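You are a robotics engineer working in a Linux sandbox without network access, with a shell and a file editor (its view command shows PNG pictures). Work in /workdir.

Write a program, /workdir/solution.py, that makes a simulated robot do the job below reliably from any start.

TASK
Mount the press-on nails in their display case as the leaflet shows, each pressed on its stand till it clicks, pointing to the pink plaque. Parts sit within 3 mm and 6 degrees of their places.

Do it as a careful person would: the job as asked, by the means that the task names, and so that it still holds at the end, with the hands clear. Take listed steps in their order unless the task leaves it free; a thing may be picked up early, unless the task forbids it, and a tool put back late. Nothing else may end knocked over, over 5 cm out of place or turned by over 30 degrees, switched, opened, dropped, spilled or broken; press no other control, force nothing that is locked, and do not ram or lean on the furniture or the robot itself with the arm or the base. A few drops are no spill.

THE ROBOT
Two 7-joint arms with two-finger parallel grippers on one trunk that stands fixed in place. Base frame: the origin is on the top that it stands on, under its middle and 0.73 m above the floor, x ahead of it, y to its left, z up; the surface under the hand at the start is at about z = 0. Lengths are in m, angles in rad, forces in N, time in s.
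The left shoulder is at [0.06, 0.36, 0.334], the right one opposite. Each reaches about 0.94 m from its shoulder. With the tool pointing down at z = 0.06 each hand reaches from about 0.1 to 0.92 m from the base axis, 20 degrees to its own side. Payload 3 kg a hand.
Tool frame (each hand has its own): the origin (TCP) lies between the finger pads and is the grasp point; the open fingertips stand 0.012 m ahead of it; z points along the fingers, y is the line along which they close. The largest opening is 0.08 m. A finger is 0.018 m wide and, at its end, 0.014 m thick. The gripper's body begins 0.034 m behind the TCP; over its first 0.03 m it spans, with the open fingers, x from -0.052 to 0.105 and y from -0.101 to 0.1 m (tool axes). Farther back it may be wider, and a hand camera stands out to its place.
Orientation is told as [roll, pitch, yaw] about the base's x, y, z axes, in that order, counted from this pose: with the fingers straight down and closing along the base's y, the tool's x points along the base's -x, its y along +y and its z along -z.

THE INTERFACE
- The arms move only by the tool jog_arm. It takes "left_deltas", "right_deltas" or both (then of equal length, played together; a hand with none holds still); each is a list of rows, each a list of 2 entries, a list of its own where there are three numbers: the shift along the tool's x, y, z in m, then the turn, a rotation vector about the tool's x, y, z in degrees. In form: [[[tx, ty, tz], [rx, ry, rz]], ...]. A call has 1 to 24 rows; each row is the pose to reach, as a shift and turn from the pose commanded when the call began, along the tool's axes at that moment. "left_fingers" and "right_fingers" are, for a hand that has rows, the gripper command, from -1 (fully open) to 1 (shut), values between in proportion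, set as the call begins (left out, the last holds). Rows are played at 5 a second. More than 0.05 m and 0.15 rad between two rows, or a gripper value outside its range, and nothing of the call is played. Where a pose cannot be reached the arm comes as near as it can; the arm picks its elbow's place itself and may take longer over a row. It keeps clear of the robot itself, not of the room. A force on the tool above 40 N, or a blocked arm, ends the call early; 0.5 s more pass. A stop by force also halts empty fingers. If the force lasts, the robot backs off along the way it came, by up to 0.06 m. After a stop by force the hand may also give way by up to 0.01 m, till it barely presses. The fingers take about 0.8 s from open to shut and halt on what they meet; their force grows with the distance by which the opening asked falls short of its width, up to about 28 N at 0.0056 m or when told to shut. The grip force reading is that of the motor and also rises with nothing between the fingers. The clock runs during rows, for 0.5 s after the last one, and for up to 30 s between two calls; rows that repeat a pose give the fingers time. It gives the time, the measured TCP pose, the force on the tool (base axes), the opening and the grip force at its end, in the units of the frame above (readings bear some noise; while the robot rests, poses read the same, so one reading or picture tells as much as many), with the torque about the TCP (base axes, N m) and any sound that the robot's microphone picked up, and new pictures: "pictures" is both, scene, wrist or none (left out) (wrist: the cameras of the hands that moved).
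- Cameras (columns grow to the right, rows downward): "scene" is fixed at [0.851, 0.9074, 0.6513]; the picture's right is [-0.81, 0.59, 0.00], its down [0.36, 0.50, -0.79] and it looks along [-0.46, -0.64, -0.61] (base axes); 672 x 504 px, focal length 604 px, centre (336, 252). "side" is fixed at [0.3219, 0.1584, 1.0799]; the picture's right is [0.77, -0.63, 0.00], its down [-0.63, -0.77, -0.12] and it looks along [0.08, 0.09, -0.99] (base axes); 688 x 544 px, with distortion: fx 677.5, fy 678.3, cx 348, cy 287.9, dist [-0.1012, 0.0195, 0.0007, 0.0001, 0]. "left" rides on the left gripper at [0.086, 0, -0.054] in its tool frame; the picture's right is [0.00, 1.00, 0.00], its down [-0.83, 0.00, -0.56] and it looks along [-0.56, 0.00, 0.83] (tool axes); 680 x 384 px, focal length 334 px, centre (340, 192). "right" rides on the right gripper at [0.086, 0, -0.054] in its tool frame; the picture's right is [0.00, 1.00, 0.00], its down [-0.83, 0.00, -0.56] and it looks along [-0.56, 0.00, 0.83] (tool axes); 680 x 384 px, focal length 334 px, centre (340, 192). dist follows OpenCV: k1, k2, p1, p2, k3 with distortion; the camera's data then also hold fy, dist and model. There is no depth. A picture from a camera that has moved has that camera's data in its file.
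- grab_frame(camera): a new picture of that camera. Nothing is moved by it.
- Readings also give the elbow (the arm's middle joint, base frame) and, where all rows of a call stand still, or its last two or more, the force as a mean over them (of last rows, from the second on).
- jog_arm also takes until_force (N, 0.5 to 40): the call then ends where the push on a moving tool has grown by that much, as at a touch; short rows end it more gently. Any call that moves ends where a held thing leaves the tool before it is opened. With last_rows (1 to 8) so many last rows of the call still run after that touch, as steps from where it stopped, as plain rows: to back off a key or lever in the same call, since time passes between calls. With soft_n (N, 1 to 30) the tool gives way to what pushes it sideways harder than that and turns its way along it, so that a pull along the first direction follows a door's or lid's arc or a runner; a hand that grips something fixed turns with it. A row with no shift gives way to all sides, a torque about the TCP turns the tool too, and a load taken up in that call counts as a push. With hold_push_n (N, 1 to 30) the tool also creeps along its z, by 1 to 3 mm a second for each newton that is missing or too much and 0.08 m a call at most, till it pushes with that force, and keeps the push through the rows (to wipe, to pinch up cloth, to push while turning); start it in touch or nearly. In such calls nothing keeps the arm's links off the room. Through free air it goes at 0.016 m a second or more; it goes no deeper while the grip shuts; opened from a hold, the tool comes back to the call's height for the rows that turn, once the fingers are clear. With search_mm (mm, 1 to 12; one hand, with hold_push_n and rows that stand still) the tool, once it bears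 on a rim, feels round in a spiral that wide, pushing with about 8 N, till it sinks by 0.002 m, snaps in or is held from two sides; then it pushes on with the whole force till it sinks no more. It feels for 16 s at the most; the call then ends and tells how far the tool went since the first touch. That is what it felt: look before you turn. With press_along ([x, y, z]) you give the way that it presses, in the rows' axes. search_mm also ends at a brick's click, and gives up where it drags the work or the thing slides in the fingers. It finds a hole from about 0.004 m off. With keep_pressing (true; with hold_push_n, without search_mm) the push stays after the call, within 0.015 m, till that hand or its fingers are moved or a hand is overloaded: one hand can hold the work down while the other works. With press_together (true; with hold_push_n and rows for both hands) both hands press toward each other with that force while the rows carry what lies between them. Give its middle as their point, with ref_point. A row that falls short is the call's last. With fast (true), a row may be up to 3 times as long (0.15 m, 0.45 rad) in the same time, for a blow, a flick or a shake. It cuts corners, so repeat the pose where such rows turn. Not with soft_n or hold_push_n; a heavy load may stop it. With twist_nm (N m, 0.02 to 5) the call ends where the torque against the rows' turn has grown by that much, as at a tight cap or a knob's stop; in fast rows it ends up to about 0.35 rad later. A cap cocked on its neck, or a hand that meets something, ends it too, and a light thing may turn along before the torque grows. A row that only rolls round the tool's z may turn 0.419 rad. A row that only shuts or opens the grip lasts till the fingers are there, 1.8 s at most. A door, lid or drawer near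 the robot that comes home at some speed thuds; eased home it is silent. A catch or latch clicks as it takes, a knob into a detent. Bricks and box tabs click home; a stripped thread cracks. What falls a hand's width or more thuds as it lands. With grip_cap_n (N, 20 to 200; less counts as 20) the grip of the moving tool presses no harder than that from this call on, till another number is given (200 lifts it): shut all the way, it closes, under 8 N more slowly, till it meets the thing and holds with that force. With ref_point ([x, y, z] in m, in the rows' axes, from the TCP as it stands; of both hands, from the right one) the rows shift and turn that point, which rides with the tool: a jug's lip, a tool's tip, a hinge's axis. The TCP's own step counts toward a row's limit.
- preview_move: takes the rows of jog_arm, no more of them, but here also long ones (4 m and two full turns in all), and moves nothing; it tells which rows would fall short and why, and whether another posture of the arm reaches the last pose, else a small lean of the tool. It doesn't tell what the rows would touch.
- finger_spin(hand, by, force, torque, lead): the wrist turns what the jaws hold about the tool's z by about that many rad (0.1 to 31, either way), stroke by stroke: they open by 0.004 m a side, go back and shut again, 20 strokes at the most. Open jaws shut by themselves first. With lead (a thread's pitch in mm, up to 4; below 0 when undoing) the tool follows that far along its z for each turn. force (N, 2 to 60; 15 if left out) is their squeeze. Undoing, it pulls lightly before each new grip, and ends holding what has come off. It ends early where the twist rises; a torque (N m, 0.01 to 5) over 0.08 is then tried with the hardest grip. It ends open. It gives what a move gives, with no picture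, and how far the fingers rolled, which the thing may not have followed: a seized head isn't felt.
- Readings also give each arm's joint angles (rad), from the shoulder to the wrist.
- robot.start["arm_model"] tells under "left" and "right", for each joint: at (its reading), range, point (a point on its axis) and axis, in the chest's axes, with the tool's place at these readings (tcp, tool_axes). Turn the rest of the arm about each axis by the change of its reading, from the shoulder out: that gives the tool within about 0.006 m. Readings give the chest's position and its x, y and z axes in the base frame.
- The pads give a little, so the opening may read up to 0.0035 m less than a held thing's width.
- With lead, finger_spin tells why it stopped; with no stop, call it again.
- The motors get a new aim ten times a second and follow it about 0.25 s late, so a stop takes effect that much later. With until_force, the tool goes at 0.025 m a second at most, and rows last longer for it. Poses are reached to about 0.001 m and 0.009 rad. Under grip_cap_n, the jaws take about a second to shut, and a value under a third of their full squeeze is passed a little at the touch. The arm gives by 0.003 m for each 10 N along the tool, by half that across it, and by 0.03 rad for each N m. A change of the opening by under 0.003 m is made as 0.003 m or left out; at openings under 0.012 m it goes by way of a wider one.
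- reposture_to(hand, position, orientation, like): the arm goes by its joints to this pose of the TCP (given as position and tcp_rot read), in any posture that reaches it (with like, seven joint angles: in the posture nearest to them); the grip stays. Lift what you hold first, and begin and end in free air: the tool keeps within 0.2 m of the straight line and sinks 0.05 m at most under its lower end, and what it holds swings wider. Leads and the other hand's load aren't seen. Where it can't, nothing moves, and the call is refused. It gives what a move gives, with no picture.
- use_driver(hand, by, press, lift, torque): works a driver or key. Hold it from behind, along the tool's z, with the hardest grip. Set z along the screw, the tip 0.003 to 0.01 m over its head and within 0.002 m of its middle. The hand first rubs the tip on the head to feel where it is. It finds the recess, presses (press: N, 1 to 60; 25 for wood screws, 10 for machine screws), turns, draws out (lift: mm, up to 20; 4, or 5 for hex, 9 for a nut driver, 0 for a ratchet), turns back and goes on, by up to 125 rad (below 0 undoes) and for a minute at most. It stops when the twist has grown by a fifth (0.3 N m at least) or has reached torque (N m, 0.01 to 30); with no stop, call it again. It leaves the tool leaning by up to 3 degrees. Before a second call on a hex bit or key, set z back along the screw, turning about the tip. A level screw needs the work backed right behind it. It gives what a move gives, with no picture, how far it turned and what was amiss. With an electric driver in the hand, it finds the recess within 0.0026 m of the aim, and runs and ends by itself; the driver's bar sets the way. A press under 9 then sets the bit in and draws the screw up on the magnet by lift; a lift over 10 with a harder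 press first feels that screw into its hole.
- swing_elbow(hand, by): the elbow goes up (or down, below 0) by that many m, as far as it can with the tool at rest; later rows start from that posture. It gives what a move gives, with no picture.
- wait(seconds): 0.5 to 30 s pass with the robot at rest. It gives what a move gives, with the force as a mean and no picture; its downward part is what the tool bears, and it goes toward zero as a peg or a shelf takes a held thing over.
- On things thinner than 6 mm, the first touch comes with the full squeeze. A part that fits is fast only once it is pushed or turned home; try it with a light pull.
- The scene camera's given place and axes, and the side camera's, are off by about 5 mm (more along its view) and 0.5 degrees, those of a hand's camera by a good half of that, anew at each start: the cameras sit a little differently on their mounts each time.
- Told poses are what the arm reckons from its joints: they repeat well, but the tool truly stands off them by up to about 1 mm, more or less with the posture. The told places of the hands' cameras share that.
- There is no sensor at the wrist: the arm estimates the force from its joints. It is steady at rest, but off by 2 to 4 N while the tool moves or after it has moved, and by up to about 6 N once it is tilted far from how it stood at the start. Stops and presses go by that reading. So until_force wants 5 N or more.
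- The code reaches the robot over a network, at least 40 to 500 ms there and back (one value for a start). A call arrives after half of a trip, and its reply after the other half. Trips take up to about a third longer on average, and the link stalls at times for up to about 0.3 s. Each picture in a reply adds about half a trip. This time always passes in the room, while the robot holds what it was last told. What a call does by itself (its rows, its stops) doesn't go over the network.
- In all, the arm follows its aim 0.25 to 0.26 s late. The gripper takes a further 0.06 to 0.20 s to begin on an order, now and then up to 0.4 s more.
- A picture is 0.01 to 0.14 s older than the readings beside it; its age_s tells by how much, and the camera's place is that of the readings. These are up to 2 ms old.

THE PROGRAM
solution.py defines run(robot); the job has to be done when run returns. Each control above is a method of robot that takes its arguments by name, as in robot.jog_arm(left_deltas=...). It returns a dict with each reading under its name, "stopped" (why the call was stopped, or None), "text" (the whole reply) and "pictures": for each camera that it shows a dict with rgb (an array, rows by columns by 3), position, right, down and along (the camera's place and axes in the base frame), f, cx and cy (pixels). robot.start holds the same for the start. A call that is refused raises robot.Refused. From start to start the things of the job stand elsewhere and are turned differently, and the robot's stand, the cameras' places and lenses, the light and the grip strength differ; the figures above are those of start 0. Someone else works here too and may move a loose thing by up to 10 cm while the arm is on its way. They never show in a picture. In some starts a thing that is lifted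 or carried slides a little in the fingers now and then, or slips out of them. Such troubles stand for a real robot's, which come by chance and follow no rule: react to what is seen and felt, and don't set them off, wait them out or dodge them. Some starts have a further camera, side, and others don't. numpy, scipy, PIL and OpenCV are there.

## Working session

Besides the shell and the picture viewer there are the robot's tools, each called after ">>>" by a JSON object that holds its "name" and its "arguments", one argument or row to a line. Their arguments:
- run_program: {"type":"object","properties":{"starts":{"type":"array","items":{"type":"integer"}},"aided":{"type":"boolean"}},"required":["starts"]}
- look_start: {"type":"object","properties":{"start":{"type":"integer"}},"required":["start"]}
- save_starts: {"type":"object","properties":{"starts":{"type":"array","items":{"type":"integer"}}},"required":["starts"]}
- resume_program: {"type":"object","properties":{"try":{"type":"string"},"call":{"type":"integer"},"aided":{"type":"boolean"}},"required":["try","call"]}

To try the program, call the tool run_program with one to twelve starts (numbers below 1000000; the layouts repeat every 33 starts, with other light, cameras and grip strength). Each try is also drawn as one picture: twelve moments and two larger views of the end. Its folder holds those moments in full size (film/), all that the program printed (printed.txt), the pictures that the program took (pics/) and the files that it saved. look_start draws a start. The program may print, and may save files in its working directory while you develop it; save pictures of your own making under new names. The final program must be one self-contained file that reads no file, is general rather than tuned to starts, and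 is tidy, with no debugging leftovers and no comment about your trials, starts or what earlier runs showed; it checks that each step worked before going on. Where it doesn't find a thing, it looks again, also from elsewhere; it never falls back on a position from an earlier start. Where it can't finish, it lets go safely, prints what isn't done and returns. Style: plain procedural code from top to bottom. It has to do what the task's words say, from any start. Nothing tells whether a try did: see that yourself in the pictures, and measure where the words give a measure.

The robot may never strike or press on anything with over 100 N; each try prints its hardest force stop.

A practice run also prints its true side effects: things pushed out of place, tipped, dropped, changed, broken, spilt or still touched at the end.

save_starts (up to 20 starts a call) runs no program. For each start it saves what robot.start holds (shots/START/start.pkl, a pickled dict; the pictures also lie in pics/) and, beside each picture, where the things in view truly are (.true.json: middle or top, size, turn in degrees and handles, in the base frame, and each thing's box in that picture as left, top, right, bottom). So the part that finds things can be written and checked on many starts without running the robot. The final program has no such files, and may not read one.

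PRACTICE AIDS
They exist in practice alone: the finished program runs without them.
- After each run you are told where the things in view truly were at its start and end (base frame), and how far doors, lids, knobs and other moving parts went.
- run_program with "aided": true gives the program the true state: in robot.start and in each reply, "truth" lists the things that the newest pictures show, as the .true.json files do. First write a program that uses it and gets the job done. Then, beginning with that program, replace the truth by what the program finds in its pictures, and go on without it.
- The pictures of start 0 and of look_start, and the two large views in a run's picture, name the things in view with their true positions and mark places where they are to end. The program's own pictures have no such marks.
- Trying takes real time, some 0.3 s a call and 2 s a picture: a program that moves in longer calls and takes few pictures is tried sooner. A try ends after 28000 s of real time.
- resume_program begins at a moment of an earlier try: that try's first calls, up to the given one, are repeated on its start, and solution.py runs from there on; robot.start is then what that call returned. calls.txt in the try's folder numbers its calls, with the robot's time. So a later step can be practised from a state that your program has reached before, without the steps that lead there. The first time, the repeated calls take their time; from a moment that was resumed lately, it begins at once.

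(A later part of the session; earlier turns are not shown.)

```bash
cd /workdir; cat src/a_arm.py src/b_things.py
```

```text
"""Mounts the press-on nails in their display case: five stands, five nails, then the cover."""
import collections
import itertools
import math

import cv2
import numpy as np
from scipy.sparse.csgraph import dijkstra
from scipy.spatial.transform import Rotation

state = {}


class Trouble(Exception):
    """A step didn't go as it should."""


# ---------------------------------------------------------------- poses, as 4 x 4 matrices

def turn(axis, angle):
    """Rotation matrices about a coordinate axis."""
    cos, sin = np.cos(angle), np.sin(angle)
    i, j = (axis + 1) % 3, (axis + 2) % 3
    matrix = np.zeros(np.shape(angle) + (3, 3))
    matrix[..., axis, axis] = 1
    matrix[..., i, i] = matrix[..., j, j] = cos
    matrix[..., j, i] = sin
    matrix[..., i, j] = -sin
    return matrix


def pose_from(place, axes):
    pose = np.eye(4)
    pose[:3, :3], pose[:3, 3] = axes, place
    return pose


def at(x=0.0, y=0.0, z=0.0, yaw=0.0, pitch=0.0, roll=0.0):
    return pose_from((x, y, z), turn(2, yaw) @ turn(1, pitch) @ turn(0, roll))


def nudge(change):
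    """The pose for a shift and a rotation vector."""
    return pose_from(change[:3], Rotation.from_rotvec(change[3:]).as_matrix())


def between(start, end):
    """The shift and rotation vector from one pose to another, in the axes of the first."""
    change = inverse(start) @ end
    return np.r_[change[:3, 3], Rotation.from_matrix(change[:3, :3]).as_rotvec()]


def inverse(pose):
    return pose_from(-pose[:3, 3] @ pose[:3, :3], pose[:3, :3].T)


def placed(pose, points):
    return np.asarray(points) @ pose[:3, :3].T + pose[:3, 3]


def yaw_of(pose):
    return math.atan2(pose[1, 0], pose[0, 0])


def apart(first, second):
    """The distance between two poses, seen from above."""
    return np.linalg.norm(first[:2, 3] - second[:2, 3])


def difference(first, second):
    """How far one pose is from another; a turn counts as the shift of a point 0.05 m away."""
    return np.linalg.norm(between(first, second) * (1, 1, 1, 0.05, 0.05, 0.05))


def turned(pose, count):
    """A pose at several turns about the upright line through it."""
    return [pose_from(pose[:3, 3], turn(2, yaw) @ pose[:3, :3]) for yaw in np.linspace(0, 2 * math.pi, count, endpoint=False)]


def wrap(angle):
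    return (angle + math.pi) % (2 * math.pi) - math.pi


# ---------------------------------------------------------------- the robot

SIDE = {"left": 1, "right": -1}
OTHER = {"left": "right", "right": "left"}
LOW = np.array([-2.862, -1.728, -2.862, 0.105, -2.862, -0.576, -3.648])
HIGH = np.array([2.862, 1.728, 2.862, 3.037, 2.862, 3.124, 2.077])
UPPER_ARM = np.array([0.0825, 0, 0.316])
FOREARM = np.array([-0.0825, 0, 0.384])
WRIST = np.array([-0.088, 0, 0.2072])
DOWNWARD = at(pitch=math.pi)
CAMERA = at(0.0864, 0, -0.0538, pitch=-0.597) @ at(yaw=math.pi / 2)

# Balls that fill an arm: link, place in the link's axes, radius.
ARM_BALLS = np.array(
    [[0, 0, 0.07, 0, 0.06], [0, 0, -0.07, 0, 0.06], [0, 0, 0, -0.08, 0.06], [1, 0, 0, 0.08, 0.065],
     [1, 0, 0, 0.16, 0.058], [2, -0.065, 0, -0.08, 0.058], [2, 0, 0.05, 0, 0.06], [2, 0, -0.05, 0, 0.06],
     [3, -0.05, 0, 0.06, 0.06], [3, -0.0825, 0, 0.12, 0.058], [3, -0.0825, 0, 0.18, 0.058],
     [4, 0, 0.06, -0.15, 0.04], [4, 0, 0.085, -0.08, 0.035], [4, 0, 0.08, 0, 0.05], [4, 0, 0, 0, 0.052],
     [5, -0.045, 0, 0, 0.048], [5, -0.088, 0, -0.035, 0.048], [5, -0.088, 0, 0.02, 0.048],
     [6, 0, 0, -0.125, 0.046], [6, 0, 0.06, -0.125, 0.032], [6, -0.034, 0, -0.052, 0.02],
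     [6, -0.034, 0, -0.075, 0.02], [6, 0.05, 0, -0.09, 0.022], [6, 0.09, 0, -0.06, 0.025]]
    + [[6, 0, y, -0.072, 0.03] for y in np.linspace(-0.07, 0.07, 5)]
    + [[6, 0, y, -0.052, 0.018] for y in np.linspace(-0.083, 0.083, 7)])
# Balls that fill the arms' feet and the mast between them: place, radius.
TRUNK_BALLS = np.array(
    [[x, 0.36 * side, z, radius] for side in (1, -1) for x, z, radius in
     ((0.06, 0.03, 0.075), (0.06, 0.09, 0.068), (0.06, 0.16, 0.06), (0.06, 0.22, 0.06), (-0.02, 0.04, 0.09))]
    + [[0.02 - 0.2 * z, 0, z, 0.015] for z in np.arange(0.1, 1.1, 0.035)])


def shoulder(hand):
    return np.array([0.06, 0.36 * SIDE[hand], 0.334])


def link_frames(hand, joints):
    """Origin and axes of the seven links; the last is the tool."""
    axes = [np.eye(3)]
    for i in range(7):
        angle = joints[..., i]
        axes.append(axes[-1] @ (turn(1, angle) if i % 2 else turn(2, -SIDE[hand] * angle)))
    root = shoulder(hand) + 0 * axes[1][..., 0]
    elbow = root + axes[3] @ UPPER_ARM
    wrist = elbow + axes[4] @ FOREARM
    return list(zip([root, root, elbow, elbow, wrist, wrist, wrist + axes[6] @ WRIST], axes[1:]))


def postures(hand, tool):
    """The joint angles that give this tool pose, for many angles of the last joint."""
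    sign = -SIDE[hand]
    q7 = np.arange(LOW[6] + 0.03, HIGH[6], 0.05)
    sixth = tool[:3, :3] @ turn(2, -sign * q7)
    span = tool[:3, 3] - sixth @ WRIST - shoulder(hand)
    a, b = np.linalg.norm(UPPER_ARM), np.linalg.norm(FOREARM)
    bend = math.atan2(UPPER_ARM[0], UPPER_ARM[2]) - math.atan2(FOREARM[0], FOREARM[2])
    with np.errstate(invalid="ignore"):
        q4 = bend + np.arccos(((span ** 2).sum(1) - a * a - b * b) / (2 * a * b))
        span4 = turn(1, -q4) @ UPPER_ARM + FOREARM
        span6 = np.einsum("nij,ni->nj", sixth, span)
        twist = np.arcsin(-span6[:, 1] / span4[:, 0])
    found = []
    for q5 in (twist, math.pi - twist):
        q6 = np.arctan2(span4[:, 0] * np.cos(q5), span4[:, 2]) - np.arctan2(span6[:, 0], span6[:, 2])
        third = sixth @ turn(1, -q6) @ turn(2, -q5) @ turn(1, -q4)
        for s in (1, -1):
            q1 = np.arctan2(s * third[:, 1, 2], s * third[:, 0, 2])
            q2 = s * np.arccos(np.clip(third[:, 2, 2], -1, 1))
            q3 = np.arctan2(s * third[:, 2, 1], -s * third[:, 2, 0])
            found.append(np.stack([sign * q1, q2, sign * q3, q4, sign * q5, q6, q7], 1))
    middle = (LOW + HIGH) / 2
    joints = middle + wrap(np.concatenate(found) - middle)
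    return joints[((joints > LOW) & (joints < HIGH)).all(1)]


def lowered(hand, joints, depth):
    """The postures to which a jog straight down leads, as it turns the joints no more than it has to."""
    for _ in range(4):
        frames = link_frames(hand, joints)
        axes = np.stack([own[..., 1] if i % 2 else -SIDE[hand] * own[..., 2] for i, (_, own) in enumerate(frames)], 1)
        levers = frames[6][0][:, None] - np.stack([frames[i][0] for i in (0, 0, 0, 3, 4, 5, 6)], 1)
        motion = np.concatenate([np.cross(axes, levers), axes], -1)
        joints = joints - (motion @ np.linalg.inv(motion.swapaxes(1, 2) @ motion + 1e-6 * np.eye(6)))[..., 2] * depth / 4
    return joints


def arm_balls(hand, joints):
    """Where the arm's balls are; the left arm mirrors the right one up to the hand."""
    centres = []
    for link, (origin, axes) in enumerate(link_frames(hand, joints)):
        own = ARM_BALLS[ARM_BALLS[:, 0] == link, 1:4] * (1, 1 if link == 6 else -SIDE[hand], 1)
        centres.append(origin[..., None, :] + own @ axes.swapaxes(-1, -2))
    return np.concatenate(centres, -2)


def gaps(centres, radii, others, other_radii):
    """For each posture, the smallest gap between two sets of balls."""
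    squares = ((centres ** 2).sum(-1)[..., None] + (others ** 2).sum(-1)[..., None, :]
               - 2 * centres @ others.swapaxes(-1, -2))
    return (np.sqrt(np.abs(squares)) - radii[:, None] - other_radii).min((-1, -2))


def own_gap(hand, joints, other_joints):
    """For each posture, how far the arm stays from the rest of the robot."""
    centres, radii = arm_balls(hand, joints), ARM_BALLS[:, 4]
    others = np.vstack([TRUNK_BALLS[:, :3], arm_balls(OTHER[hand], other_joints)])
    outside_foot = (np.abs(centres - (0.019, -0.36 * SIDE[hand], 0.07)) - (0.113, 0.095, 0.07)).clip(0)
    return np.min([gaps(centres[:, 4:], radii[4:], others, np.r_[TRUNK_BALLS[:, 3], radii]),
                   gaps(centres[:, 13:], radii[13:], centres[:, :5], radii[:5]),
                   (np.linalg.norm(outside_foot, axis=-1) - radii).min(1) + 0.013], 0)


def joints_of(hand):
    return np.array(state["reading"][hand + "_joint angles"])


def tool_of(hand):
    roll, pitch, yaw = state["reading"][hand + "_tcp_rot"]
    return at(*state["reading"][hand + "_position"], yaw, pitch, roll) @ DOWNWARD


def width_of(hand):
    return state["reading"][hand + "_width"]


# ---------------------------------------------------------------- the things

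NAILS = ("red", "blue", "white", "purple", "green")  # as in the leaflet, from the left behind the plaque
STANDS = tuple(f"stand {number}" for number in range(5))
TABLE_EDGE, WALL = -0.29, 0.56
PITCH = 0.038
PLINTH = 0.014
ON_RIB = 0.0302
LYING = at(z=0.0107, pitch=1.8)


def box(length, width, bottom, top, y=0.0):
    """Points along the long edges of a box."""
    return np.array([[x, y + side * width / 2, z] for x in np.linspace(-length / 2, length / 2, 9)
                     for side in (-1, 1) for z in (bottom, top)])


def rings(*profile, x=0.0):
    """Points on circles round an upright axis, each given by radius and height."""
    return np.array([[x + radius * math.cos(angle), radius * math.sin(angle), z] for radius, z in profile
                     for angle in np.arange(0, 2 * math.pi, math.pi / 12)])


def part(tint, points, wall=0.0):
    """A convex piece of a shape. A flat one tops a wall this high, or is the mouth of a hole if below 0."""
    return tint, points, wall


def shell(tint, width, stations=slice(None)):
    """The two halves of a nail, which arches over its x and points along its -y."""
    outline = ((0.0148, 0.42), (0.0125, 0.75), (0.009, 0.95), (0.003, 1), (-0.003, 0.94), (-0.0075, 0.77),
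               (-0.011, 0.56), (-0.015, 0.17))
    half = np.array([[out * width / 2, y, top - 0.0064 * out ** 1.6 - 4.8 * y ** 2]
                     for y, share in outline[stations] for out in np.linspace(0, share, 4) for top in (0.003, 0.0039)])
    return [part(tint, half), part(tint, half * (-1, 1, 1))]


def finger_pads(width):
    corners = ((0.0091, -0.0054), (0.0089, 0.0092), (0.0057, 0.012))
    pad = np.array([[way * x, width / 2 + y, z] for x, z in corners
                    for way, back in ((1, 0.0093), (-1, 0.0081)) for y in (0.0002, back)])
    return [part("dark", pad), part("dark", pad * (1, -1, 1))]


# Each shape lists its parts from the bottom up.
SHAPES = {
    "leaflet": [part("pale", box(0.42, 0.193, 0, 0)),
                part("pale", np.vstack([box(0.42, 0.193, 0, 0), box(0.42, 0.04, 0.265, 0.265, 0.0765)]))],
    "base": [part("dark", box(0.2255, 0.0695, PLINTH, PLINTH), PLINTH),
             part("plaque", box(0.101, 0.007, PLINTH, PLINTH, -0.0307), PLINTH),
             part("white", box(0.2032, 0.0472, 0.021, 0.021), 0.007)]
    + [part("dark", rings((0.0112, 0.021), x=index * PITCH), -0.007) for index in range(-2, 3)],
    "rack": [part("wood", box(0.124, 0.16, 0.01, 0.01), 0.003)],
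    "cover": [part("cover", box(0.21, 0.054, 0, 0.068))],
    "stand": [part("gold", rings((0.011, 0.0011), (0.011, 0.0075))),
              part("gold", rings((0.006, 0.0075), (0.006, 0.0295), (0.0025, 0.033))),
              part("gold", rings((0.0024, 0.033), (0.0024, 0.043))),
              part("white", rings((0.0026, 0.043), (0.0026, 0.0444), (0.0012, 0.047)))],
    "red": shell("red", 0.0177),
    "blue": shell("blue", 0.0149),
    "white": shell("pale", 0.0161),
    "purple": shell("purple", 0.0149, slice(6)) + shell("pale", 0.0149, slice(5, None)),
    "green": shell("green", 0.0137)}
RIB = box(0.004, 0.03, -0.02, 0)
COVER_RIM = ([part("rim", box(0.2102, 0.003, 0, 0.0027, side * 0.0257)) for side in (1, -1)]
             + [part("rim", box(0.003, 0.0544, 0, 0.0027) + (side * 0.1036, 0, 0)) for side in (1, -1)])


def shape_of(name):
    return SHAPES[name.split()[0]]


def points_of(name):
    return np.vstack([points for _, points, _ in shape_of(name)])


def is_upright(pose):
    return pose[2, 2] > 0.9


def grounded(name, pose):
    """A thing in the posture that it has in this pose, at the origin and touching the table."""
    return pose_from((0, 0, -(points_of(name) @ pose[2, :3]).min()), pose[:3, :3])


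def seat(index):
    """Where a stand belongs, in the base's axes."""
    return at((index - 2) * PITCH, 0, PLINTH)


MAST_FOOT = rings((0.042, 0), (0.042, 0.09))
MAST_PLATE = box(0.184, 0.052, 0.09, 0.104) - (0.018, 0, 0)


def room_point(along, inward, height=0.0):
    """A point given along the wall and toward it."""
    return along * state["along"] + inward * state["inward"] + (0, 0, height)


def bounds(points, yaw=0.0, lean=0.0):
    """Six planes that bound some points and all below them; the one in front may lean back."""
    normals = np.array([[1, 0, 0], [-1, 0, 0], [0, 1, 0], [0, -1, 0], [0, 0, 1], [0, -math.cos(lean), math.sin(lean)]])
    normals = normals @ turn(2, yaw).T
    return np.c_[normals, (points @ normals.T).max(0)]


def free_ribs(things):
    """The rack's ribs from which the nails have been taken."""
    return [things["rack"] @ rib for rib in state["free ribs"] if "rack" in things]


def solids(things):
    """Everything that an arm has to keep clear of."""
    wall = pose_from(room_point(0.3, WALL), np.c_[state["along"], state["inward"], (0, 0, 1)])
    blocks = [box(3, 1, 0, 2, 0.5), box(3, 0.22, 0, 0.13)]
    if "leaflet" not in things:
        blocks += [box(0.8, 0.55, 0, 0.27) + (0.15, 0, 0), box(3, 3, 0, 0.085)]
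    shelf = np.array([[*-state["inward"], 0.13 - WALL]] * 3 + [[0, 0, -1, -0.71]] * 3)
    found = [shelf, bounds(MAST_FOOT), bounds(MAST_PLATE)] + [bounds(placed(wall, block), yaw_of(wall)) for block in blocks]
    for name, pose in things.items():
        points, yaw = points_of(name), yaw_of(pose)
        if name in STANDS and is_upright(pose):
            points, yaw = points[np.linalg.norm(points[:, :2], axis=1) < 0.007], yaw_of(things.get("base", pose))
        found.append(bounds(placed(pose, points), yaw, 0.52 if name == "leaflet" else 0.0))
    found += [bounds(placed(rib, RIB), yaw_of(rib)) for rib in free_ribs(things)]
    return np.array(found)


def without(things, *names):
    return {name: pose for name, pose in things.items() if name not in names}


def distance_to(planes, points):
    """How far each point is from the nearest of these solids."""
    over = points @ planes[..., :3].reshape(-1, 3).T - planes[..., 3].ravel()
    return over.reshape(points.shape[:-1] + planes.shape[:2]).max(-1).min(-1)


def floor_under(point, planes):
    """The height of what lies below a point."""
    heights = np.arange(0, point[2], 0.0005)
    return heights[distance_to(planes, np.outer(heights, (0, 0, 1)) + point * (1, 1, 0)) <= 0].max(initial=0)


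def place_of(name):
    """Where a nail or the cover belongs, in the base's axes."""
    return at(z=PLINTH) if name == "cover" else seat(NAILS.index(name)) @ at(0, -0.0018, 0.044)
```

```bash
cd /workdir; cat src/c_plan.py src/d_move.py
```

```text
# ---------------------------------------------------------------- choosing postures

HOVER = at(z=0.09)
HAND_BALLS = ARM_BALLS[ARM_BALLS[:, 0] == 6, 1:]


def finger_balls(opening):
    return np.array([[0, side * (opening / 2 + out), z, radius] for side in (1, -1)
                     for out, z, radius in ((0.007, 0.004, 0.008), (0.013, -0.018, 0.012))])


def ball_gap(tools, balls, planes):
    """How far some balls that ride with the tool stay from these solids, over all the poses."""
    return min((distance_to(planes, placed(tool, balls[:, :3])) - balls[:, 3]).min() for tool in tools)


def room_gap(hand, joints, planes):
    """For each posture, how far the arm stays from the room."""
    centres = arm_balls(hand, joints)[:, 3:]
    return (np.minimum(distance_to(planes, centres), centres[..., 2]) - ARM_BALLS[3:, 4]).min(1)


def rest_posture(hand):
    """Folded out of the other arm's way."""
    if hand == state["near"]:
        return np.array([-1.3, -0.1, 0, 2.3, 0, 0.95, -0.8])
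    return np.array([0.15, -0.95, 0, 2.85, 0, 1.25, -0.6])


def awkwardness(hand, joints, planes, least_slack):
    """For each posture, how awkward it is; endless if it can't be used."""
    slack = np.minimum(joints - LOW, HIGH - joints).min(1)
    own, room = own_gap(hand, joints, rest_posture(OTHER[hand])), room_gap(hand, joints, planes)
    cost = (4 * np.maximum(0.25 - slack, 0) + 40 * np.maximum(0.05 - own, 0) + 500 * np.maximum(0.025 - own, 0)
            + 60 * np.maximum(0.015 - room, 0) + 0.5 * np.maximum(np.abs(joints[:, 4]) - 0.8, 0)
            + 0.3 * np.abs(joints[:, 2]) + 3 * np.maximum(0.8 - joints[:, 3], 0))
    return np.where((slack > least_slack) & (own > 0.013) & (room > 0.003), cost, np.inf)


def usable_postures(hand, tool, planes):
    """The postures in which the arm can be sent to a tool pose, and what each costs."""
    joints = postures(hand, tool)
    joints = joints[(np.abs(joints[:, 2]) < 1.5) & (np.minimum(joints - LOW, HIGH - joints).min(1) > 0.14)]
    cost = awkwardness(hand, joints, planes, 0.14) if len(joints) else np.zeros(0)
    cost += 12 * sum(other == hand and apart(pose, tool) < 0.02 and np.trace(pose[:3, :3].T @ tool[:3, :3]) > 2.985
                     for other, pose in state["failed"])
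    return joints[cost < np.inf], cost[cost < np.inf]


def reach(hand, tool, planes, opening):
    """The cost of working at a pose, and the posture from which to go down to it."""
    way = [at(z=rise) @ tool for rise in (0, 0.03, 0.06)]
    fingers = ball_gap(way, finger_balls(opening), planes)
    if fingers < 0.0005 or ball_gap(way, HAND_BALLS, planes) < 0.003:
        return np.inf, None
    high, high_cost = usable_postures(hand, HOVER @ tool, planes)
    if not len(high):
        return np.inf, None
    low = lowered(hand, high, HOVER[2, 3])
    cost = awkwardness(hand, low, planes, 0.05) + 0.5 * high_cost + 4 * np.maximum(np.abs(low - high).max(1) - 0.3, 0)
    return cost.min() + 60 * max(0.008 - fingers, 0), high[cost.argmin()] if cost.min() < np.inf else None


def finger_drop(tool):
    """How far the fingertips reach below the tool's origin."""
    return -(finger_pads(0)[0][1] * (1, 0, 1) @ tool[2, :3]).min()


def width_across(name):
    """The width of a thing where it is gripped."""
    return 2 * points_of(name)[:, 0].max() if name in NAILS else {"cover": 0.054, "base": 0.0695, "rack": 0.004}.get(name, 0.012)


def holds(name, pose, planes):
    """The ways to hold a thing as it rests: what each costs, the tool's pose in the thing's axes, the opening before."""
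    lengthwise, spare, leans = pose[:3, 0], 0.022, (0, 0.25, -0.2)
    if name in NAILS:
        grips, lengthwise, spare = [(0, at(0, 0.002, -0.003))], pose[:3, 1], 0.008
        leans = (0, 0.15, -0.15, 0.3, -0.3) + (0.45, -0.42, 0.6) * bool(is_upright(pose))
    elif name in STANDS and is_upright(pose):
        grips, leans = [(0, at(z=0.021)), (2, at(z=0.027))], (0, 0.25, -0.25, 0.5, -0.45, 0.75, 1)
    elif name in STANDS:
        grips, lengthwise, spare = [(0, at(z=0.0225))], pose[:3, 2], 0.012
        leans = (-0.42, -0.3, -0.15, 0, 0.3, 0.6)
    elif name == "cover":
        grips = [(30 * abs(x), at(x, 0, 0.052)) for x in (0, -0.03, 0.03, -0.06, 0.06, -0.09, 0.09)]
        leans += (0.5, -0.45, 0.75, 1)
    elif name == "base":
        grips = [(10 * abs(x), at(x, 0, 0.009)) for x in (0, -0.05, 0.05, -0.09, 0.09)]
    else:
        grips, spare = [(0, rib @ at(z=-0.007)) for rib in state["free ribs"]], 0.011
        lengthwise = pose[:3, :3] @ state["rib way"]
    found, opening = [], min(width_across(name) + spare, 0.08)
    itself = bounds(placed(pose, points_of(name)), yaw_of(pose))[None]
    for extra, grip in grips:
        point = (pose @ grip)[:3, 3]
        for yaw in math.atan2(lengthwise[1], lengthwise[0]) + np.array([0, math.pi]):
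            floor = max(floor_under(placed(at(*point, yaw), (0, side * opening / 2, 0)), planes) for side in (1, -1))
            for lean in leans if floor < point[2] + 0.002 else ():
                tool = at(*point, yaw, lean) @ DOWNWARD @ at(z=-0.004)
                tool[2, 3] = max(tool[2, 3], floor + finger_drop(tool) + 0.001)
                if name != "cover" or ball_gap([tool], HAND_BALLS, itself) > 0.003:
                    found.append((extra + 3 * abs(lean), inverse(pose) @ tool, opening))
    return found


def rough_holds(name, pose, planes):
    """The ways to get hold of a small thing anyhow, from any side, to take it out of a tight spot."""
    points, found = placed(pose, points_of(name)), []
    for yaw in yaw_of(pose) + np.arange(0, 6.2, math.pi / 6):
        own = points @ turn(2, yaw)
        middle, width = (own.min(0) + own.max(0)) / 2, np.ptp(own[:, 1])
        for shift in (0, 0.006, -0.006):
            for lean in (0, 0.3, -0.3, 0.6):
                tool = at(yaw=yaw) @ at(middle[0] + shift, middle[1], pitch=lean) @ DOWNWARD @ at(z=-0.008)
                tool[2, 3] = own[:, 2].min() + finger_drop(tool) + 0.002
                found.append((3 * abs(lean) + 200 * abs(shift) + 2 * abs(math.sin(2 * (yaw - yaw_of(pose)))),
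                              inverse(pose) @ tool, width + 0.007))
    return found


def alike(name, pose):
    """The poses in which a thing is just as it is in this one."""
    return turned(pose, 24 if name in STANDS and is_upright(pose) else 2 if name == "cover" else 1)


def cheapest(hand, poses, hold, planes, opening):
    """Of some poses of a held thing, the handiest: its cost, the posture above it and the pose."""
    return min(((*reach(hand, pose @ hold, planes, opening), pose) for pose in poses), key=lambda option: option[0])


def obstacles(name, goal, things):
    """The solids for a hand that takes a thing to a goal: neither the thing nor the stand that it goes on."""
    return solids({other: pose for other, pose in things.items()
                   if other != name and (other not in STANDS or name not in NAILS or apart(pose, goal) > 0.005)})


def plan_transfer(name, goals, things, limit=np.inf, rough=False):
    """The handiest way to take a thing to one of some goals, if there is one that costs less than the limit."""
    planes = obstacles(name, goals[0], things)
    later = obstacles(name, goals[0], without(things, *riders(name)))
    ways = (rough_holds if rough else holds)(name, things[name], planes)
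    if len(alike(name, things[name])) > 1:
        ways = [way for way in ways if way[1][0, 0] < 0]
    options = [(extra + 0.6 * (hand != state["near"]), hand, hold, opening) for hand in SIDE for extra, hold, opening in ways]
    best = {"cost": np.inf}
    for extra, hand, hold, opening in sorted(options, key=lambda option: option[0]):
        if extra + 0.3 > min(best["cost"], limit):
            break
        pick, joints, pose = cheapest(hand, alike(name, things[name]), hold, planes, opening)
        if extra + pick < min(best["cost"], limit):
            put, _, goal = cheapest(hand, goals, hold, later, opening - 0.002)
            if extra + pick + put < min(best["cost"], limit):
                best = {"cost": extra + pick + put, "name": name, "hand": hand, "hold": hold, "opening": opening,
                        "joints": joints, "pose": pose, "goal": goal, "rough": rough}
    return best


def plan_meeting(hand, name, hold):
    """Where the two hands can face each other, with a nail's hollow side toward the hand that holds it.

    Gives that hand's posture, the other's posture a little way off, and the other's hold on the nail's ends."""
    planes, other, options = solids(without(state["things"], name)), OTHER[hand], []
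    for along, height, slant in itertools.product((0.36, 0.48), (0.17, 0.28), (0, 0.4, 0.8)):
        for spin in np.arange(0.2, 6.2, math.pi / 4):
            nail = (at(*room_point(along, 0.08, height), -SIDE[state["near"]] * slant, roll=SIDE[hand] * math.pi / 2)
                    @ at(yaw=spin))
            giving, giving_cost = usable_postures(hand, nail @ hold, planes)
            for ends in turned(at(z=0.007) @ DOWNWARD, 2) if len(giving) else ():
                waiting, waiting_cost = usable_postures(other, nail @ ends @ at(z=-0.09), planes)
                taking_cost = usable_postures(other, nail @ ends, planes)[1]
                if len(waiting) and len(taking_cost):
                    options.append((giving_cost.min() + waiting_cost.min() + taking_cost.min() + 5 * height,
                                    giving[giving_cost.argmin()], waiting[waiting_cost.argmin()], ends))
    if not options:
        raise Trouble("the hands can't meet")
    log("meeting cost %.1f" % min(option[0] for option in options))
    return min(options, key=lambda option: option[0])[1:]


def free_spots(name, room):
    """Places on the table this far from everything else: near the thing, near the base and between the arms."""
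    things = state["things"]
    spots = np.array([room_point(along, inward, 0.005) for along in np.arange(0.05, 0.85, 0.04)
                      for inward in np.arange(TABLE_EDGE + 0.14, 0.32, 0.04)])
    feet = np.linalg.norm(spots[:, None, :2] - TRUNK_BALLS[[0, 5, 10], :2], axis=-1).min(1)
    lack = np.maximum(room - distance_to(solids(without(things, name)), spots), 0) + np.maximum(0.3 - feet, 0) / 2
    found = []
    for middle in (things[name][:3, 3], things["base"][:3, 3], (0.4, 0, 0), (0.4, 0, 0)):
        spot = spots[(10 * lack + np.linalg.norm(spots - middle, axis=1)).argmin()]
        found.append(at(*spot[:2]))
        lack[np.linalg.norm(spots - spot, axis=1) < 0.09] = np.inf
    return found


def riders(name):
    """The nails that go with a thing when it is slid."""
    things = state["things"]
    return [nail for nail in NAILS if name == "rack" and nail in things and is_on_rib(things[nail])]


def moved_to(name, pose):
    """The things as they would be with one of them elsewhere."""
    things = state["things"]
    return {**things, **{other: pose @ inverse(things[name]) @ things[other] for other in [name] + riders(name)}}


def is_on_rib(pose):
    rack = state["things"].get("rack")
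    return rack is not None and apart(pose, rack) < 0.085 and abs(pose[2, 3] - ON_RIB) < 0.005


def has_fallen(name):
    """Whether a stand or a nail has left its first place and lies about."""
    return name in NAILS + STANDS and name in state["last seen"] and not is_on_rib(state["things"][name])


def small_shifts(name):
    """Poses to which the base or the rack can be slid while staying close to where it was found."""
    home, things = state["home"][name], state["things"]
    others = solids(without(things, name, *riders("rack")))
    rim = points_of(name) * (1, 1, 0) + (0, 0, 0.005)
    poses = [at(0.04 * math.cos(way), 0.04 * math.sin(way)) @ home @ at(yaw=yaw)
             for yaw in (0, 0.22, -0.22, 0.42, -0.42) for way in np.arange(0, 6.2, math.pi / 4)]
    poses += [home @ at(yaw=yaw) for yaw in (0.42, -0.42)]

    def gap(pose):
        points = placed(pose, rim)
        feet = np.linalg.norm(points[:, None, :2] - TRUNK_BALLS[:10, :2], axis=-1) - TRUNK_BALLS[:10, 3]
        return min(distance_to(others, points).min(), feet.min())

    needed = min(0.008, gap(things[name]) - 0.001)
    return [pose for pose in poses
            if all(gap(things[name] @ nudge(share * between(things[name], pose))) > needed for share in (0.35, 0.7, 1))]


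# ---------------------------------------------------------------- moving

def act(control, **arguments):
    """Call a control and keep track of the readings and of what is in the hand."""
    reply = getattr(state["robot"], control)(**arguments)
    state["reading"].update(reply)
    state["clicked"] |= "snap" in str(reply.get("heard"))
    held = state["held"]
    if held:
        state["things"][held["name"]] = tool_of(held["hand"]) @ inverse(held["hold"])
        if "left the tool" in (reply.get("stopped") or "") or width_of(held["hand"]) < 0.002:
            state["held"] = None
            state["aim"][held["hand"]] = tool_of(held["hand"])
            forget(held["name"])
            raise Trouble(f"the {held['name']} slipped out of the fingers")
    return reply


def is_held(name):
    return bool(state["held"]) and state["held"]["name"] == name


def forget(name):
    """A thing is no longer where it was."""
    if name in state["things"]:
        state["last seen"][name] = state["things"].pop(name)
    state["placed"].pop(name, None)
    state["inspected"] = False


def bumped():
    """Something was in the way, so the cover, the one tall thing that is loose, may have been moved."""
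    if not is_held("cover") and "cover" not in state["placed"]:
        forget("cover")


def carried_balls(hand):
    """Balls that fill the fingers and what they hold, in the tool's axes."""
    balls, held = finger_balls(width_of(hand)), state["held"]
    if not held or held["hand"] != hand:
        return balls
    low, high = points_of(held["name"]).min(0), points_of(held["name"]).max(0)
    middles = (low + high) / 2 + np.outer(np.linspace(-0.4, 0.4, 5), (high[0] - low[0], 0, 0))
    return np.vstack([balls, np.insert(placed(inverse(held["hold"]), middles), 3, math.hypot(*(high - low)[1:]) / 2, 1)])


def route(hand, goal):
    """Postures that lead to the goal clear of everything, by straight joint moves."""
    start, rng, held = joints_of(hand), state["rng"], state["held"]
    planes, carried = solids(without(state["things"], held and held["name"])), carried_balls(hand)

    def spare(joints):
        tips, axes = link_frames(hand, joints)[6]
        load = distance_to(planes, tips[:, None] + carried[:, :3] @ axes.swapaxes(1, 2)) - carried[:, 3]
        room = np.minimum(room_gap(hand, joints, planes), load.min(1))
        return np.minimum(own_gap(hand, joints, joints_of(OTHER[hand])) - 0.04, room - 0.025)

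    ends = np.array([start, goal])
    tight = np.minimum(spare(ends), 0) - 0.002
    edge = min(TABLE_EDGE + 0.08, *link_frames(hand, ends)[6][0] @ state["inward"]) - 0.01 if held else -9

    def is_clear(a, b):
        joints = np.linspace(a, b, int(np.abs(b - a).max() / 0.04) + 2)
        needed = np.minimum((tight + 0.04 * np.abs(joints[:, None] - ends).max(-1)).min(1), 0)
        tips = link_frames(hand, joints)[6][0]
        astray = np.linalg.norm(tips - np.linspace(tips[0], tips[-1], len(tips)), axis=1).max()
        return (astray < 0.17 and tips[:, 2].min() > tips[[0, -1], 2].min() - 0.035
                and (tips @ state["inward"]).min() > edge and (spare(joints) >= needed).all())

    if is_clear(start, goal):
        return [goal]
    for spread in (0.15, 0.3, 0.6, 1.0):
        via = start + rng.uniform(-0.2, 1.2, (1500, 1)).clip(0, 1) * (goal - start) + rng.normal(0, spread, (1500, 7))
        via[::2, [2, 4]] *= 0.3
        via[::2, 5] = math.pi - via[::2, 1] - via[::2, 3]
        via = via[((via > LOW + 0.05) & (via < HIGH - 0.05)).all(1)]
        nodes = np.vstack([ends, via[(spare(via) > 0.005) & (link_frames(hand, via)[6][0][:, 2] > 0.11)][:90]])
        tips, axes = link_frames(hand, nodes)[6]
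        cost = np.linalg.norm(nodes[:, None] - nodes, axis=-1) + 2 + axes[:, 2, 2] + 3 * tips[:, 2]
        checked = set()
        for _ in range(400):
            before = dijkstra(cost, indices=0, return_predecessors=True)[1]
            if before[1] < 0:
                break
            chain = [1]
            while chain[0]:
                chain.insert(0, before[chain[0]])
            for a, b in zip(chain, chain[1:]):
                if (a, b) not in checked and not is_clear(nodes[a], nodes[b]):
                    cost[a, b] = cost[b, a] = 0
                    break
                checked.add((a, b))
            else:
                return list(nodes[chain[1:]])
    state["failed"].append((hand, pose_from(*link_frames(hand, goal)[6])))
    raise Trouble(f"there is no clear way for the {hand} arm")


def travel(hand, goal):
    """Take the arm through free air into a posture, once the other arm is folded away."""
    other = OTHER[hand]
    if np.abs(joints_of(other) - rest_posture(other)).max() > 0.3:
        follow_route(other, rest_posture(other))
    follow_route(hand, goal)


def follow_route(hand, goal):
    """A leg that the robot refuses is gone in halves."""
    legs = route(hand, goal)
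    while legs:
        tool = pose_from(*link_frames(hand, legs[0])[6])
        try:
            reply = act("reposture_to", hand=hand, position=tool[:3, 3].tolist(), like=legs[0].tolist(),
                        orientation=Rotation.from_matrix((tool @ DOWNWARD)[:3, :3]).as_euler("xyz").tolist())
        except state["robot"].Refused:
            if np.abs(legs[0] - joints_of(hand)).max() > 0.4 and len(legs) < 12:
                legs.insert(0, (legs[0] + joints_of(hand)) / 2)
            else:
                move(hand, tool)
                legs.pop(0)
            continue
        state["aim"][hand] = tool_of(hand) if reply["stopped"] else tool
        if reply["stopped"]:
            bumped()
            raise Trouble(f"the {hand} arm was stopped on its way: {reply['stopped']}")
        legs.pop(0)


def jog(hand, *poses, step=0.02, opening=None, **options):
    """Lead the tool straight through some poses and let it come to rest, or stop where the options say."""
    aim = state["aim"][hand]
    rows = []
    for start, end in zip((aim,) + poses, poses):
        change = between(start, end)
        count = int(max(np.linalg.norm(change[:3]) / step, np.linalg.norm(change[3:]) / 0.1)) + 1
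        rows += [between(aim, start @ nudge(change * (row + 1) / count)) for row in range(count)]
    rows = [[row[:3].tolist(), np.degrees(row[3:]).tolist()] for row in rows + rows[-1:]]
    if opening is not None:
        options[hand + "_fingers"] = float(np.clip(1 - opening / 0.04, -1, 1))
    reply = act("jog_arm", **{hand + "_deltas": rows}, **options)
    state["aim"][hand] = tool_of(hand) if reply["stopped"] or "out of reach" in reply["text"] else poses[-1]
    return reply


def move(hand, *poses, **options):
    """Jog through free air, and make sure of getting there."""
    reply = jog(hand, *poses, **options)
    if difference(tool_of(hand), poses[-1]) > 0.004:
        state["failed"].append((hand, poses[-1]))
        if reply["stopped"]:
            bumped()
        raise Trouble(f"the {hand} hand fell short: {reply['stopped'] or 'out of reach'}")


def touch_down(hand, depth, force=6):
    """Sink slowly till the tool meets something, by this depth at most; tells whether it did."""
    goal = at(z=-depth) @ state["aim"][hand]
    reply = jog(hand, goal, step=max(0.0015, depth / 22), until_force=force)
    if "out of reach" in reply["text"] and not reply["stopped"] and difference(tool_of(hand), goal) > 0.007:
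        state["failed"].append((hand, goal))
        raise Trouble(f"the {hand} hand can't get low enough")
    return bool(reply["stopped"])


def set_fingers(hand, opening):
    jog(hand, state["aim"][hand], opening=opening)


def rise(hand, height):
    """Go straight up till the tool is at least this high."""
    if tool_of(hand)[2, 3] < height - 0.005:
        jog(hand, at(z=height - state["aim"][hand][2, 3]) @ state["aim"][hand])


def home_in(hand, pose, along, across):
    """The joints stick, so go up and come down again till the tool is this close to a pose, along the fingers and across."""
    for _ in range(6):
        off = between(tool_of(hand), pose)
        if abs(off[1]) < across and math.hypot(off[0], off[2] / 2) < along:
            return
        aim = state["aim"][hand] @ nudge(0.8 * off)
        move(hand, at(z=0.006) @ aim, aim, step=0.003)
```

```bash
cd /workdir; cat src/e_see.py
```

```text
# ---------------------------------------------------------------- reading pictures

# A tint lies along a stretch of log(red / green), log(blue / green), and within a range of log brightness,
# all counted from the table top's: from, to, spread, darkest, lightest.
TINTS = {"table": ((-0.025, 0.008), (0.05, -0.02), 0.024, -1.0, 1.5),
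         "cover": ((-0.08, 0.012), (-0.14, 0.015), 0.022, -0.8, 0.2),
         "white": ((-0.2, -0.04), (-0.15, -0.085), 0.028, -0.55, 1.5),
         "dark": ((-0.22, 0.02), (-0.1, -0.03), 0.07, -5, -0.9),
         "wood": ((0.0, -0.3), (0.12, -0.5), 0.05, -1.4, 1),
         "gold": ((0.1, -0.8), (0.3, -1.5), 0.13, -2, 1),
         "plaque": ((0.2, 0.08), (0.65, 0.38), 0.06, -1.4, 1),
         "red": ((0.7, -0.05), (2.2, 0.4), 0.13, -2.2, 1),
         "blue": ((-0.35, 0.35), (-1.2, 1.0), 0.12, -2, 1),
         "purple": ((0.0, 0.35), (0.5, 1.2), 0.09, -2, 1),
         "green": ((-0.45, -0.15), (-1.7, -0.5), 0.1, -2, 1)}


def tint_maps(rgb, hand):
    """For each tint, how likely each pixel is to have it."""
    red, green, blue = np.log(cv2.GaussianBlur(rgb, (0, 0), 0.8) + 4).transpose(2, 0, 1)
    colour = np.stack([red - green, blue - green, (red + green + blue) / 3], -1)
    pink = (np.abs(colour[..., 0] + colour[..., 1] - 0.33) < 0.19) & (colour[..., 1] > -0.15) & (colour[..., 2] > 3.6)
    if pink.mean() > 0.06 and not is_held("cover"):
        state["table tint"][hand] = np.median(colour[pink], 0)
    colour -= state["table tint"][hand]
    likely = {}
    for tint, (start, end, spread, darkest, lightest) in TINTS.items():
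        stretch = np.float32(end) - np.float32(start)
        off = colour[..., :2] - np.float32(start)
        off -= (off @ stretch / (stretch @ stretch)).clip(0, 1)[..., None] * stretch
        misfit = (off ** 2).sum(-1) / spread ** 2 + ((colour[..., 2].clip(darkest, lightest) - colour[..., 2]) / 0.12) ** 2
        likely[tint] = (1 + misfit / 6) ** -4
    total = sum(likely.values()) + 0.004
    likely["pale"] = likely["white"] + likely["dark"] * (colour[..., 2] + 1.6).clip(0, 0.5) * 2
    likely["rim"] = total * ((cv2.morphologyEx(colour[..., 1], cv2.MORPH_BLACKHAT, np.ones((15, 15))) - 0.04) / 0.08).clip(0, 1)
    return {tint: value / total for tint, value in likely.items()}


def project(view, points):
    """The pixels of some points; far outside the picture for those behind the camera."""
    own = placed(inverse(view["camera"]), points)
    return view["centre"] + view["f"] * own[..., :2] / np.maximum(own[..., 2:], 0.01)


def sample(image, pixels):
    return cv2.remap(image, pixels.astype(np.float32), None, cv2.INTER_LINEAR)


def blank_out(view, points, margin=2):
    """Leave the part of a picture that these points span out of account."""
    ahead = points[placed(inverse(view["camera"]), points)[:, 2] > 0.012]
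    if len(ahead) > 2:
        hull = cv2.convexHull(project(view, ahead).round().astype(np.int32))
        cv2.fillConvexPoly(view["open"], hull, 0)
        cv2.polylines(view["open"], [hull], True, 0, 2 * margin)


def make_view(picture, hand):
    """A hand's picture with its camera's pose, its tints and the part that the robot doesn't hide."""
    rgb, tool, width = picture["rgb"].astype(np.float32), tool_of(hand), width_of(hand)
    view = {"rgb": rgb, "tool": tool, "width": width, "camera": tool @ state["mount"][hand], "f": picture["f"],
            "centre": np.array([picture["cx"], picture["cy"]]) - 0.5, "tints": tint_maps(rgb, hand),
            "open": np.ones(rgb.shape[:2], np.float32)}
    for side in (1, -1):
        tip = box(0.0176, 0.0146, -0.0056, 0.012, side * (width / 2 + 0.0073))
        root = np.vstack([box(0.021, 0.012, -0.0056, -0.0056, side * (width / 2 + 0.014)),
                          box(0.021, 0.016, -0.03, -0.03, side * (width / 2 + 0.02))])
        for points in (tip, root):
            blank_out(view, placed(tool, points))
    others = np.c_[arm_balls(OTHER[hand], joints_of(OTHER[hand])), ARM_BALLS[:, 4]]
    corners = np.vstack([rings((1, 0), (0.7, 0.7), (0.7, -0.7))[::2], [[0, 0, 1]]])
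    for ball in np.vstack([TRUNK_BALLS, others]):
        blank_out(view, (ball[:3] + ball[3] * corners).clip((-9, -9, 0), 9))
    blank_out(view, MAST_FOOT)
    blank_out(view, MAST_PLATE)
    return view


def outline(view, shape, pose):
    """Points on the shape's plain outline: in its own axes, their outward directions in the picture, their parts."""
    hulls = []
    for _, points, _ in shape:
        pixels = project(view, placed(pose, points))
        corners = cv2.convexHull(pixels.astype(np.float32), returnPoints=False).ravel()
        corners = np.r_[corners, corners[0]]
        sides = np.diff(pixels[corners], axis=0)
        lengths = np.linalg.norm(sides, axis=1) + 1e-9
        hulls.append((points[corners], pixels[corners[:-1]], sides[:, ::-1] * (1, -1) / lengths[:, None], lengths))
    found = []
    for index, ((tint, _, wall), (points, _, normals, lengths)) in enumerate(zip(shape, hulls)):
        run = np.r_[0, np.cumsum(lengths.clip(0, 100))]
        marks = np.arange(0.5, run[-1], 1 + run[-1] / 300)
        own = np.stack([np.interp(marks, run, points[:, i]) for i in range(3)], 1)
        outward = normals[np.searchsorted(run, marks) - 1]
        pixels = project(view, placed(pose, own))
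        plain = ((project(view, placed(pose, own - (0, 0, wall))) - pixels) * outward).sum(1) < 1
        for other, (_, corners, sides, _) in enumerate(hulls):
            if other > index or (other < index and wall >= 0 and shape[other][0] == tint):
                plain &= (pixels @ sides.T - (corners * sides).sum(1)).max(1) > 1
        found.append(np.c_[own, outward, np.full(len(own), index), pixels][plain])
    found = np.vstack(found + [np.full(8, -9)])
    found = found[sample(view["open"], found[None, :, 6:])[0] > 0.99]
    return found[:, :3], found[:, 3:5], found[:, 5].astype(int)


def edges(view, shape, pose, reach):
    """How far outward from the shape's outline the picture's edges lie, in pixels, and how clear they are."""
    own, outward, parts = outline(view, shape, pose)
    if not len(own):
        return own, outward, np.zeros(0), np.zeros(0), np.zeros(0)
    steps = np.arange(-reach - 2, reach + 2.1, 0.5)
    lines = project(view, placed(pose, own))[:, None] + steps[:, None] * outward[:, None]
    tinted = np.choose(parts[:, None], [sample(view["tints"][tint], lines) for tint, _, _ in shape])
    usable = sample(view["open"], lines)
    drop = (tinted[:, :-8] + tinted[:, 1:-7] - tinted[:, 7:-1] - tinted[:, 8:]) / 2
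    agreeing = drop[:, 2 * reach].clip(0, 1)
    if reach > 2:
        drop = drop * usable[:, :-8] * usable[:, 8:] * (1 - 0.6 * (steps[4:-4] / reach) ** 2)
        drop = cv2.GaussianBlur(drop, (5, 1), 0)
        return own, outward, steps[4:-4][drop.argmax(1)], drop.max(1).clip(0, 1), agreeing
    colours = sample(view["rgb"], lines)
    contrast = colours[:, 3:5].mean(1) - colours[:, -5:-3].mean(1)
    slope = np.einsum("nsc,nc->ns", colours[:, 2:-4] - colours[:, 4:-2], contrast).clip(0) ** 2 + 1e-6
    clear = (np.linalg.norm(contrast, axis=1) / (colours.mean((1, 2)) + 10) / 0.5).clip(0, 1)
    return own, outward, slope @ steps[3:-3] / slope.sum(1), clear * (0.3 + 0.7 * agreeing), agreeing


def fit(views, shape, guess, spread, reaches=(12, 8, 5, 3, 3, 2, 2, 2)):
    """Lay a shape on its edges in the pictures; spread is how far it may shift and turn in its own axes."""
    pose, spread = guess, np.array(spread) + 1e-7
    for reach in reaches:
        slopes, misses, weights = [], [], []
        for view in views:
            own, outward, miss, clear, _ = edges(view, view.get("shape", shape), pose, reach)
            pixels = project(view, placed(pose, own))
            slopes.append(np.stack([((project(view, placed(pose @ nudge(1e-5 * axis), own)) - pixels) * outward).sum(1)
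                                    for axis in np.eye(6)], 1) / 1e-5)
            misses.append(miss)
            weights.append(clear)
        slopes, misses, weights = np.vstack(slopes) * spread, np.concatenate(misses), np.concatenate(weights)
        change, scale = np.zeros(6), reach
        for _ in range(8):
            trust = weights / (1 + ((misses - slopes @ change) / scale) ** 2) ** 2 / reach
            change = np.linalg.solve(slopes.T * trust @ slopes + np.eye(6),
                                     slopes.T * trust @ misses - between(guess, pose) / spread)
            scale = max(0.7 * scale, reach / 4)
        pose = pose @ nudge(change * spread)
    return pose


def agreement(views, shape, pose):
    """The share of a shape's outline along which the pictures agree with it."""
    shares = np.concatenate([edges(view, view.get("shape", shape), pose, 2)[4] for view in views])
    return shares.sum() / (len(shares) + 8)


def calibrate(hand, views):
    """Find from the fingers how the hand's camera sits on its mount."""
    own = [dict(view, camera=state["mount"][hand], shape=finger_pads(view["width"]), open=np.ones_like(view["open"]))
           for view in views]
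    back = [dict(view, camera=np.eye(4), shape=[part(tint, placed(inverse(view["camera"]), points))
                                               for tint, points, _ in view["shape"]]) for view in own]
    error = fit(back, None, np.eye(4), [0.003] * 3 + [0.004] * 3, (20, 12, 8, 5, 3, 3, 2, 2, 2))
    state["mount"][hand] = state["mount"][hand] @ inverse(error)
    return agreement(back, None, error)


def hiding(views, *names):
    """Copies of the views in which these things are left out of account."""
    copies = [dict(view, open=view["open"].copy()) for view in views]
    for view in copies:
        for name in set(names) & set(state["things"]):
            points = placed(state["things"][name], points_of(name))
            blank_out(view, np.vstack([points, points * (1, 1, 0)]), 4)
    return copies


def stencils(shape, pose, cell):
    """For each tint of a shape: its lowest and highest level, and weights that answer to it in a picture from above."""
    parts = [(tint, placed(pose, points)) for tint, points, _ in shape]
    extent = max(np.linalg.norm(points[:, :2], axis=1).max() for _, points in parts)
    rim = int((0.005 + 0.08 * extent) / cell)
    middle = int(extent / cell) + rim + 1
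    labels = np.full((2 * middle + 1,) * 2, -1, np.int32)
    tints = list(dict.fromkeys(tint for tint, _ in parts))
    for tint, points in parts:
        hull = cv2.convexHull(((points[:, :2] / cell + middle) * 16).round().astype(np.int32))
        cv2.fillConvexPoly(labels, hull, tints.index(tint), shift=4)
    found = {}
    for index, tint in enumerate(tints):
        inside = labels == index
        around = cv2.dilate(inside.astype(np.uint8), cv2.getStructuringElement(cv2.MORPH_ELLIPSE, (2 * rim + 1,) * 2)) > inside
        heights = next({points[:, 2].min(), points[:, 2].max()} for own, points in parts if own == tint)
        found[tint] = heights, (inside / inside.sum() - around / around.sum()) * math.sqrt(inside.sum())
    total = sum(weights.clip(0).sum() for _, weights in found.values())
    return {tint: (heights, np.float32(weights / total)) for tint, (heights, weights) in found.items()}


def from_above(views, tint, grid):
    """How much of a tint the views show, on average, at each point of a level grid."""
    total, weight = 0, 0.05
    for view in views:
        pixels = project(view, grid)
        seen = sample(view["open"], pixels)
        total, weight = total + sample(view["tints"][tint], pixels) * seen, weight + seen
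    return total / weight


def search(views, shape, posture, middle, radius, count=1):
    """The likeliest poses of a shape near a point, best first, with their scores; posture is how it rests."""
    extent = max(np.linalg.norm(placed(posture, points)[:, :2], axis=1).max() for _, points, _ in shape)
    cell = 0.005 if extent > 0.2 else 0.002
    marks = np.arange(-radius - extent, radius + extent, cell)
    grid = np.stack(np.meshgrid(middle[0] + marks, middle[1] + marks), -1)
    tinted = {tint: np.min([from_above(views, tint, np.insert(grid, 2, height, -1)) for height in heights], 0)
              for tint, (heights, _) in stencils(shape, posture, cell).items()}
    tinted = {tint: cv2.morphologyEx(shares, cv2.MORPH_CLOSE, np.ones((3, 3))) for tint, shares in tinted.items()}
    yaws = np.linspace(0, 2 * math.pi, 1 if extent < 0.012 else 24 if extent < 0.05 else 72, endpoint=False)
    best, best_yaw = np.full(grid.shape[:2], -1.0), np.zeros(grid.shape[:2])
    for yaw in yaws:
        score = sum(cv2.filter2D(tinted[tint], -1, weights, borderType=cv2.BORDER_CONSTANT)
                    for tint, (_, weights) in stencils(shape, at(yaw=yaw) @ posture, cell).items())
        best_yaw[score > best] = yaw
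        best = np.maximum(best, score)
    inward = grid @ state["inward"][:2]
    best[(np.linalg.norm(grid - middle[:2], axis=-1) > radius) | (inward < TABLE_EDGE) | (inward > WALL)] = -1
    found = []
    for _ in range(count):
        peak = np.unravel_index(best.argmax(), best.shape)
        found.append((at(*grid[peak], yaw=best_yaw[peak]) @ posture, best[peak]))
        best[np.linalg.norm(grid - grid[peak], axis=-1) < max(0.02, extent / 3)] = -1
    return found
```

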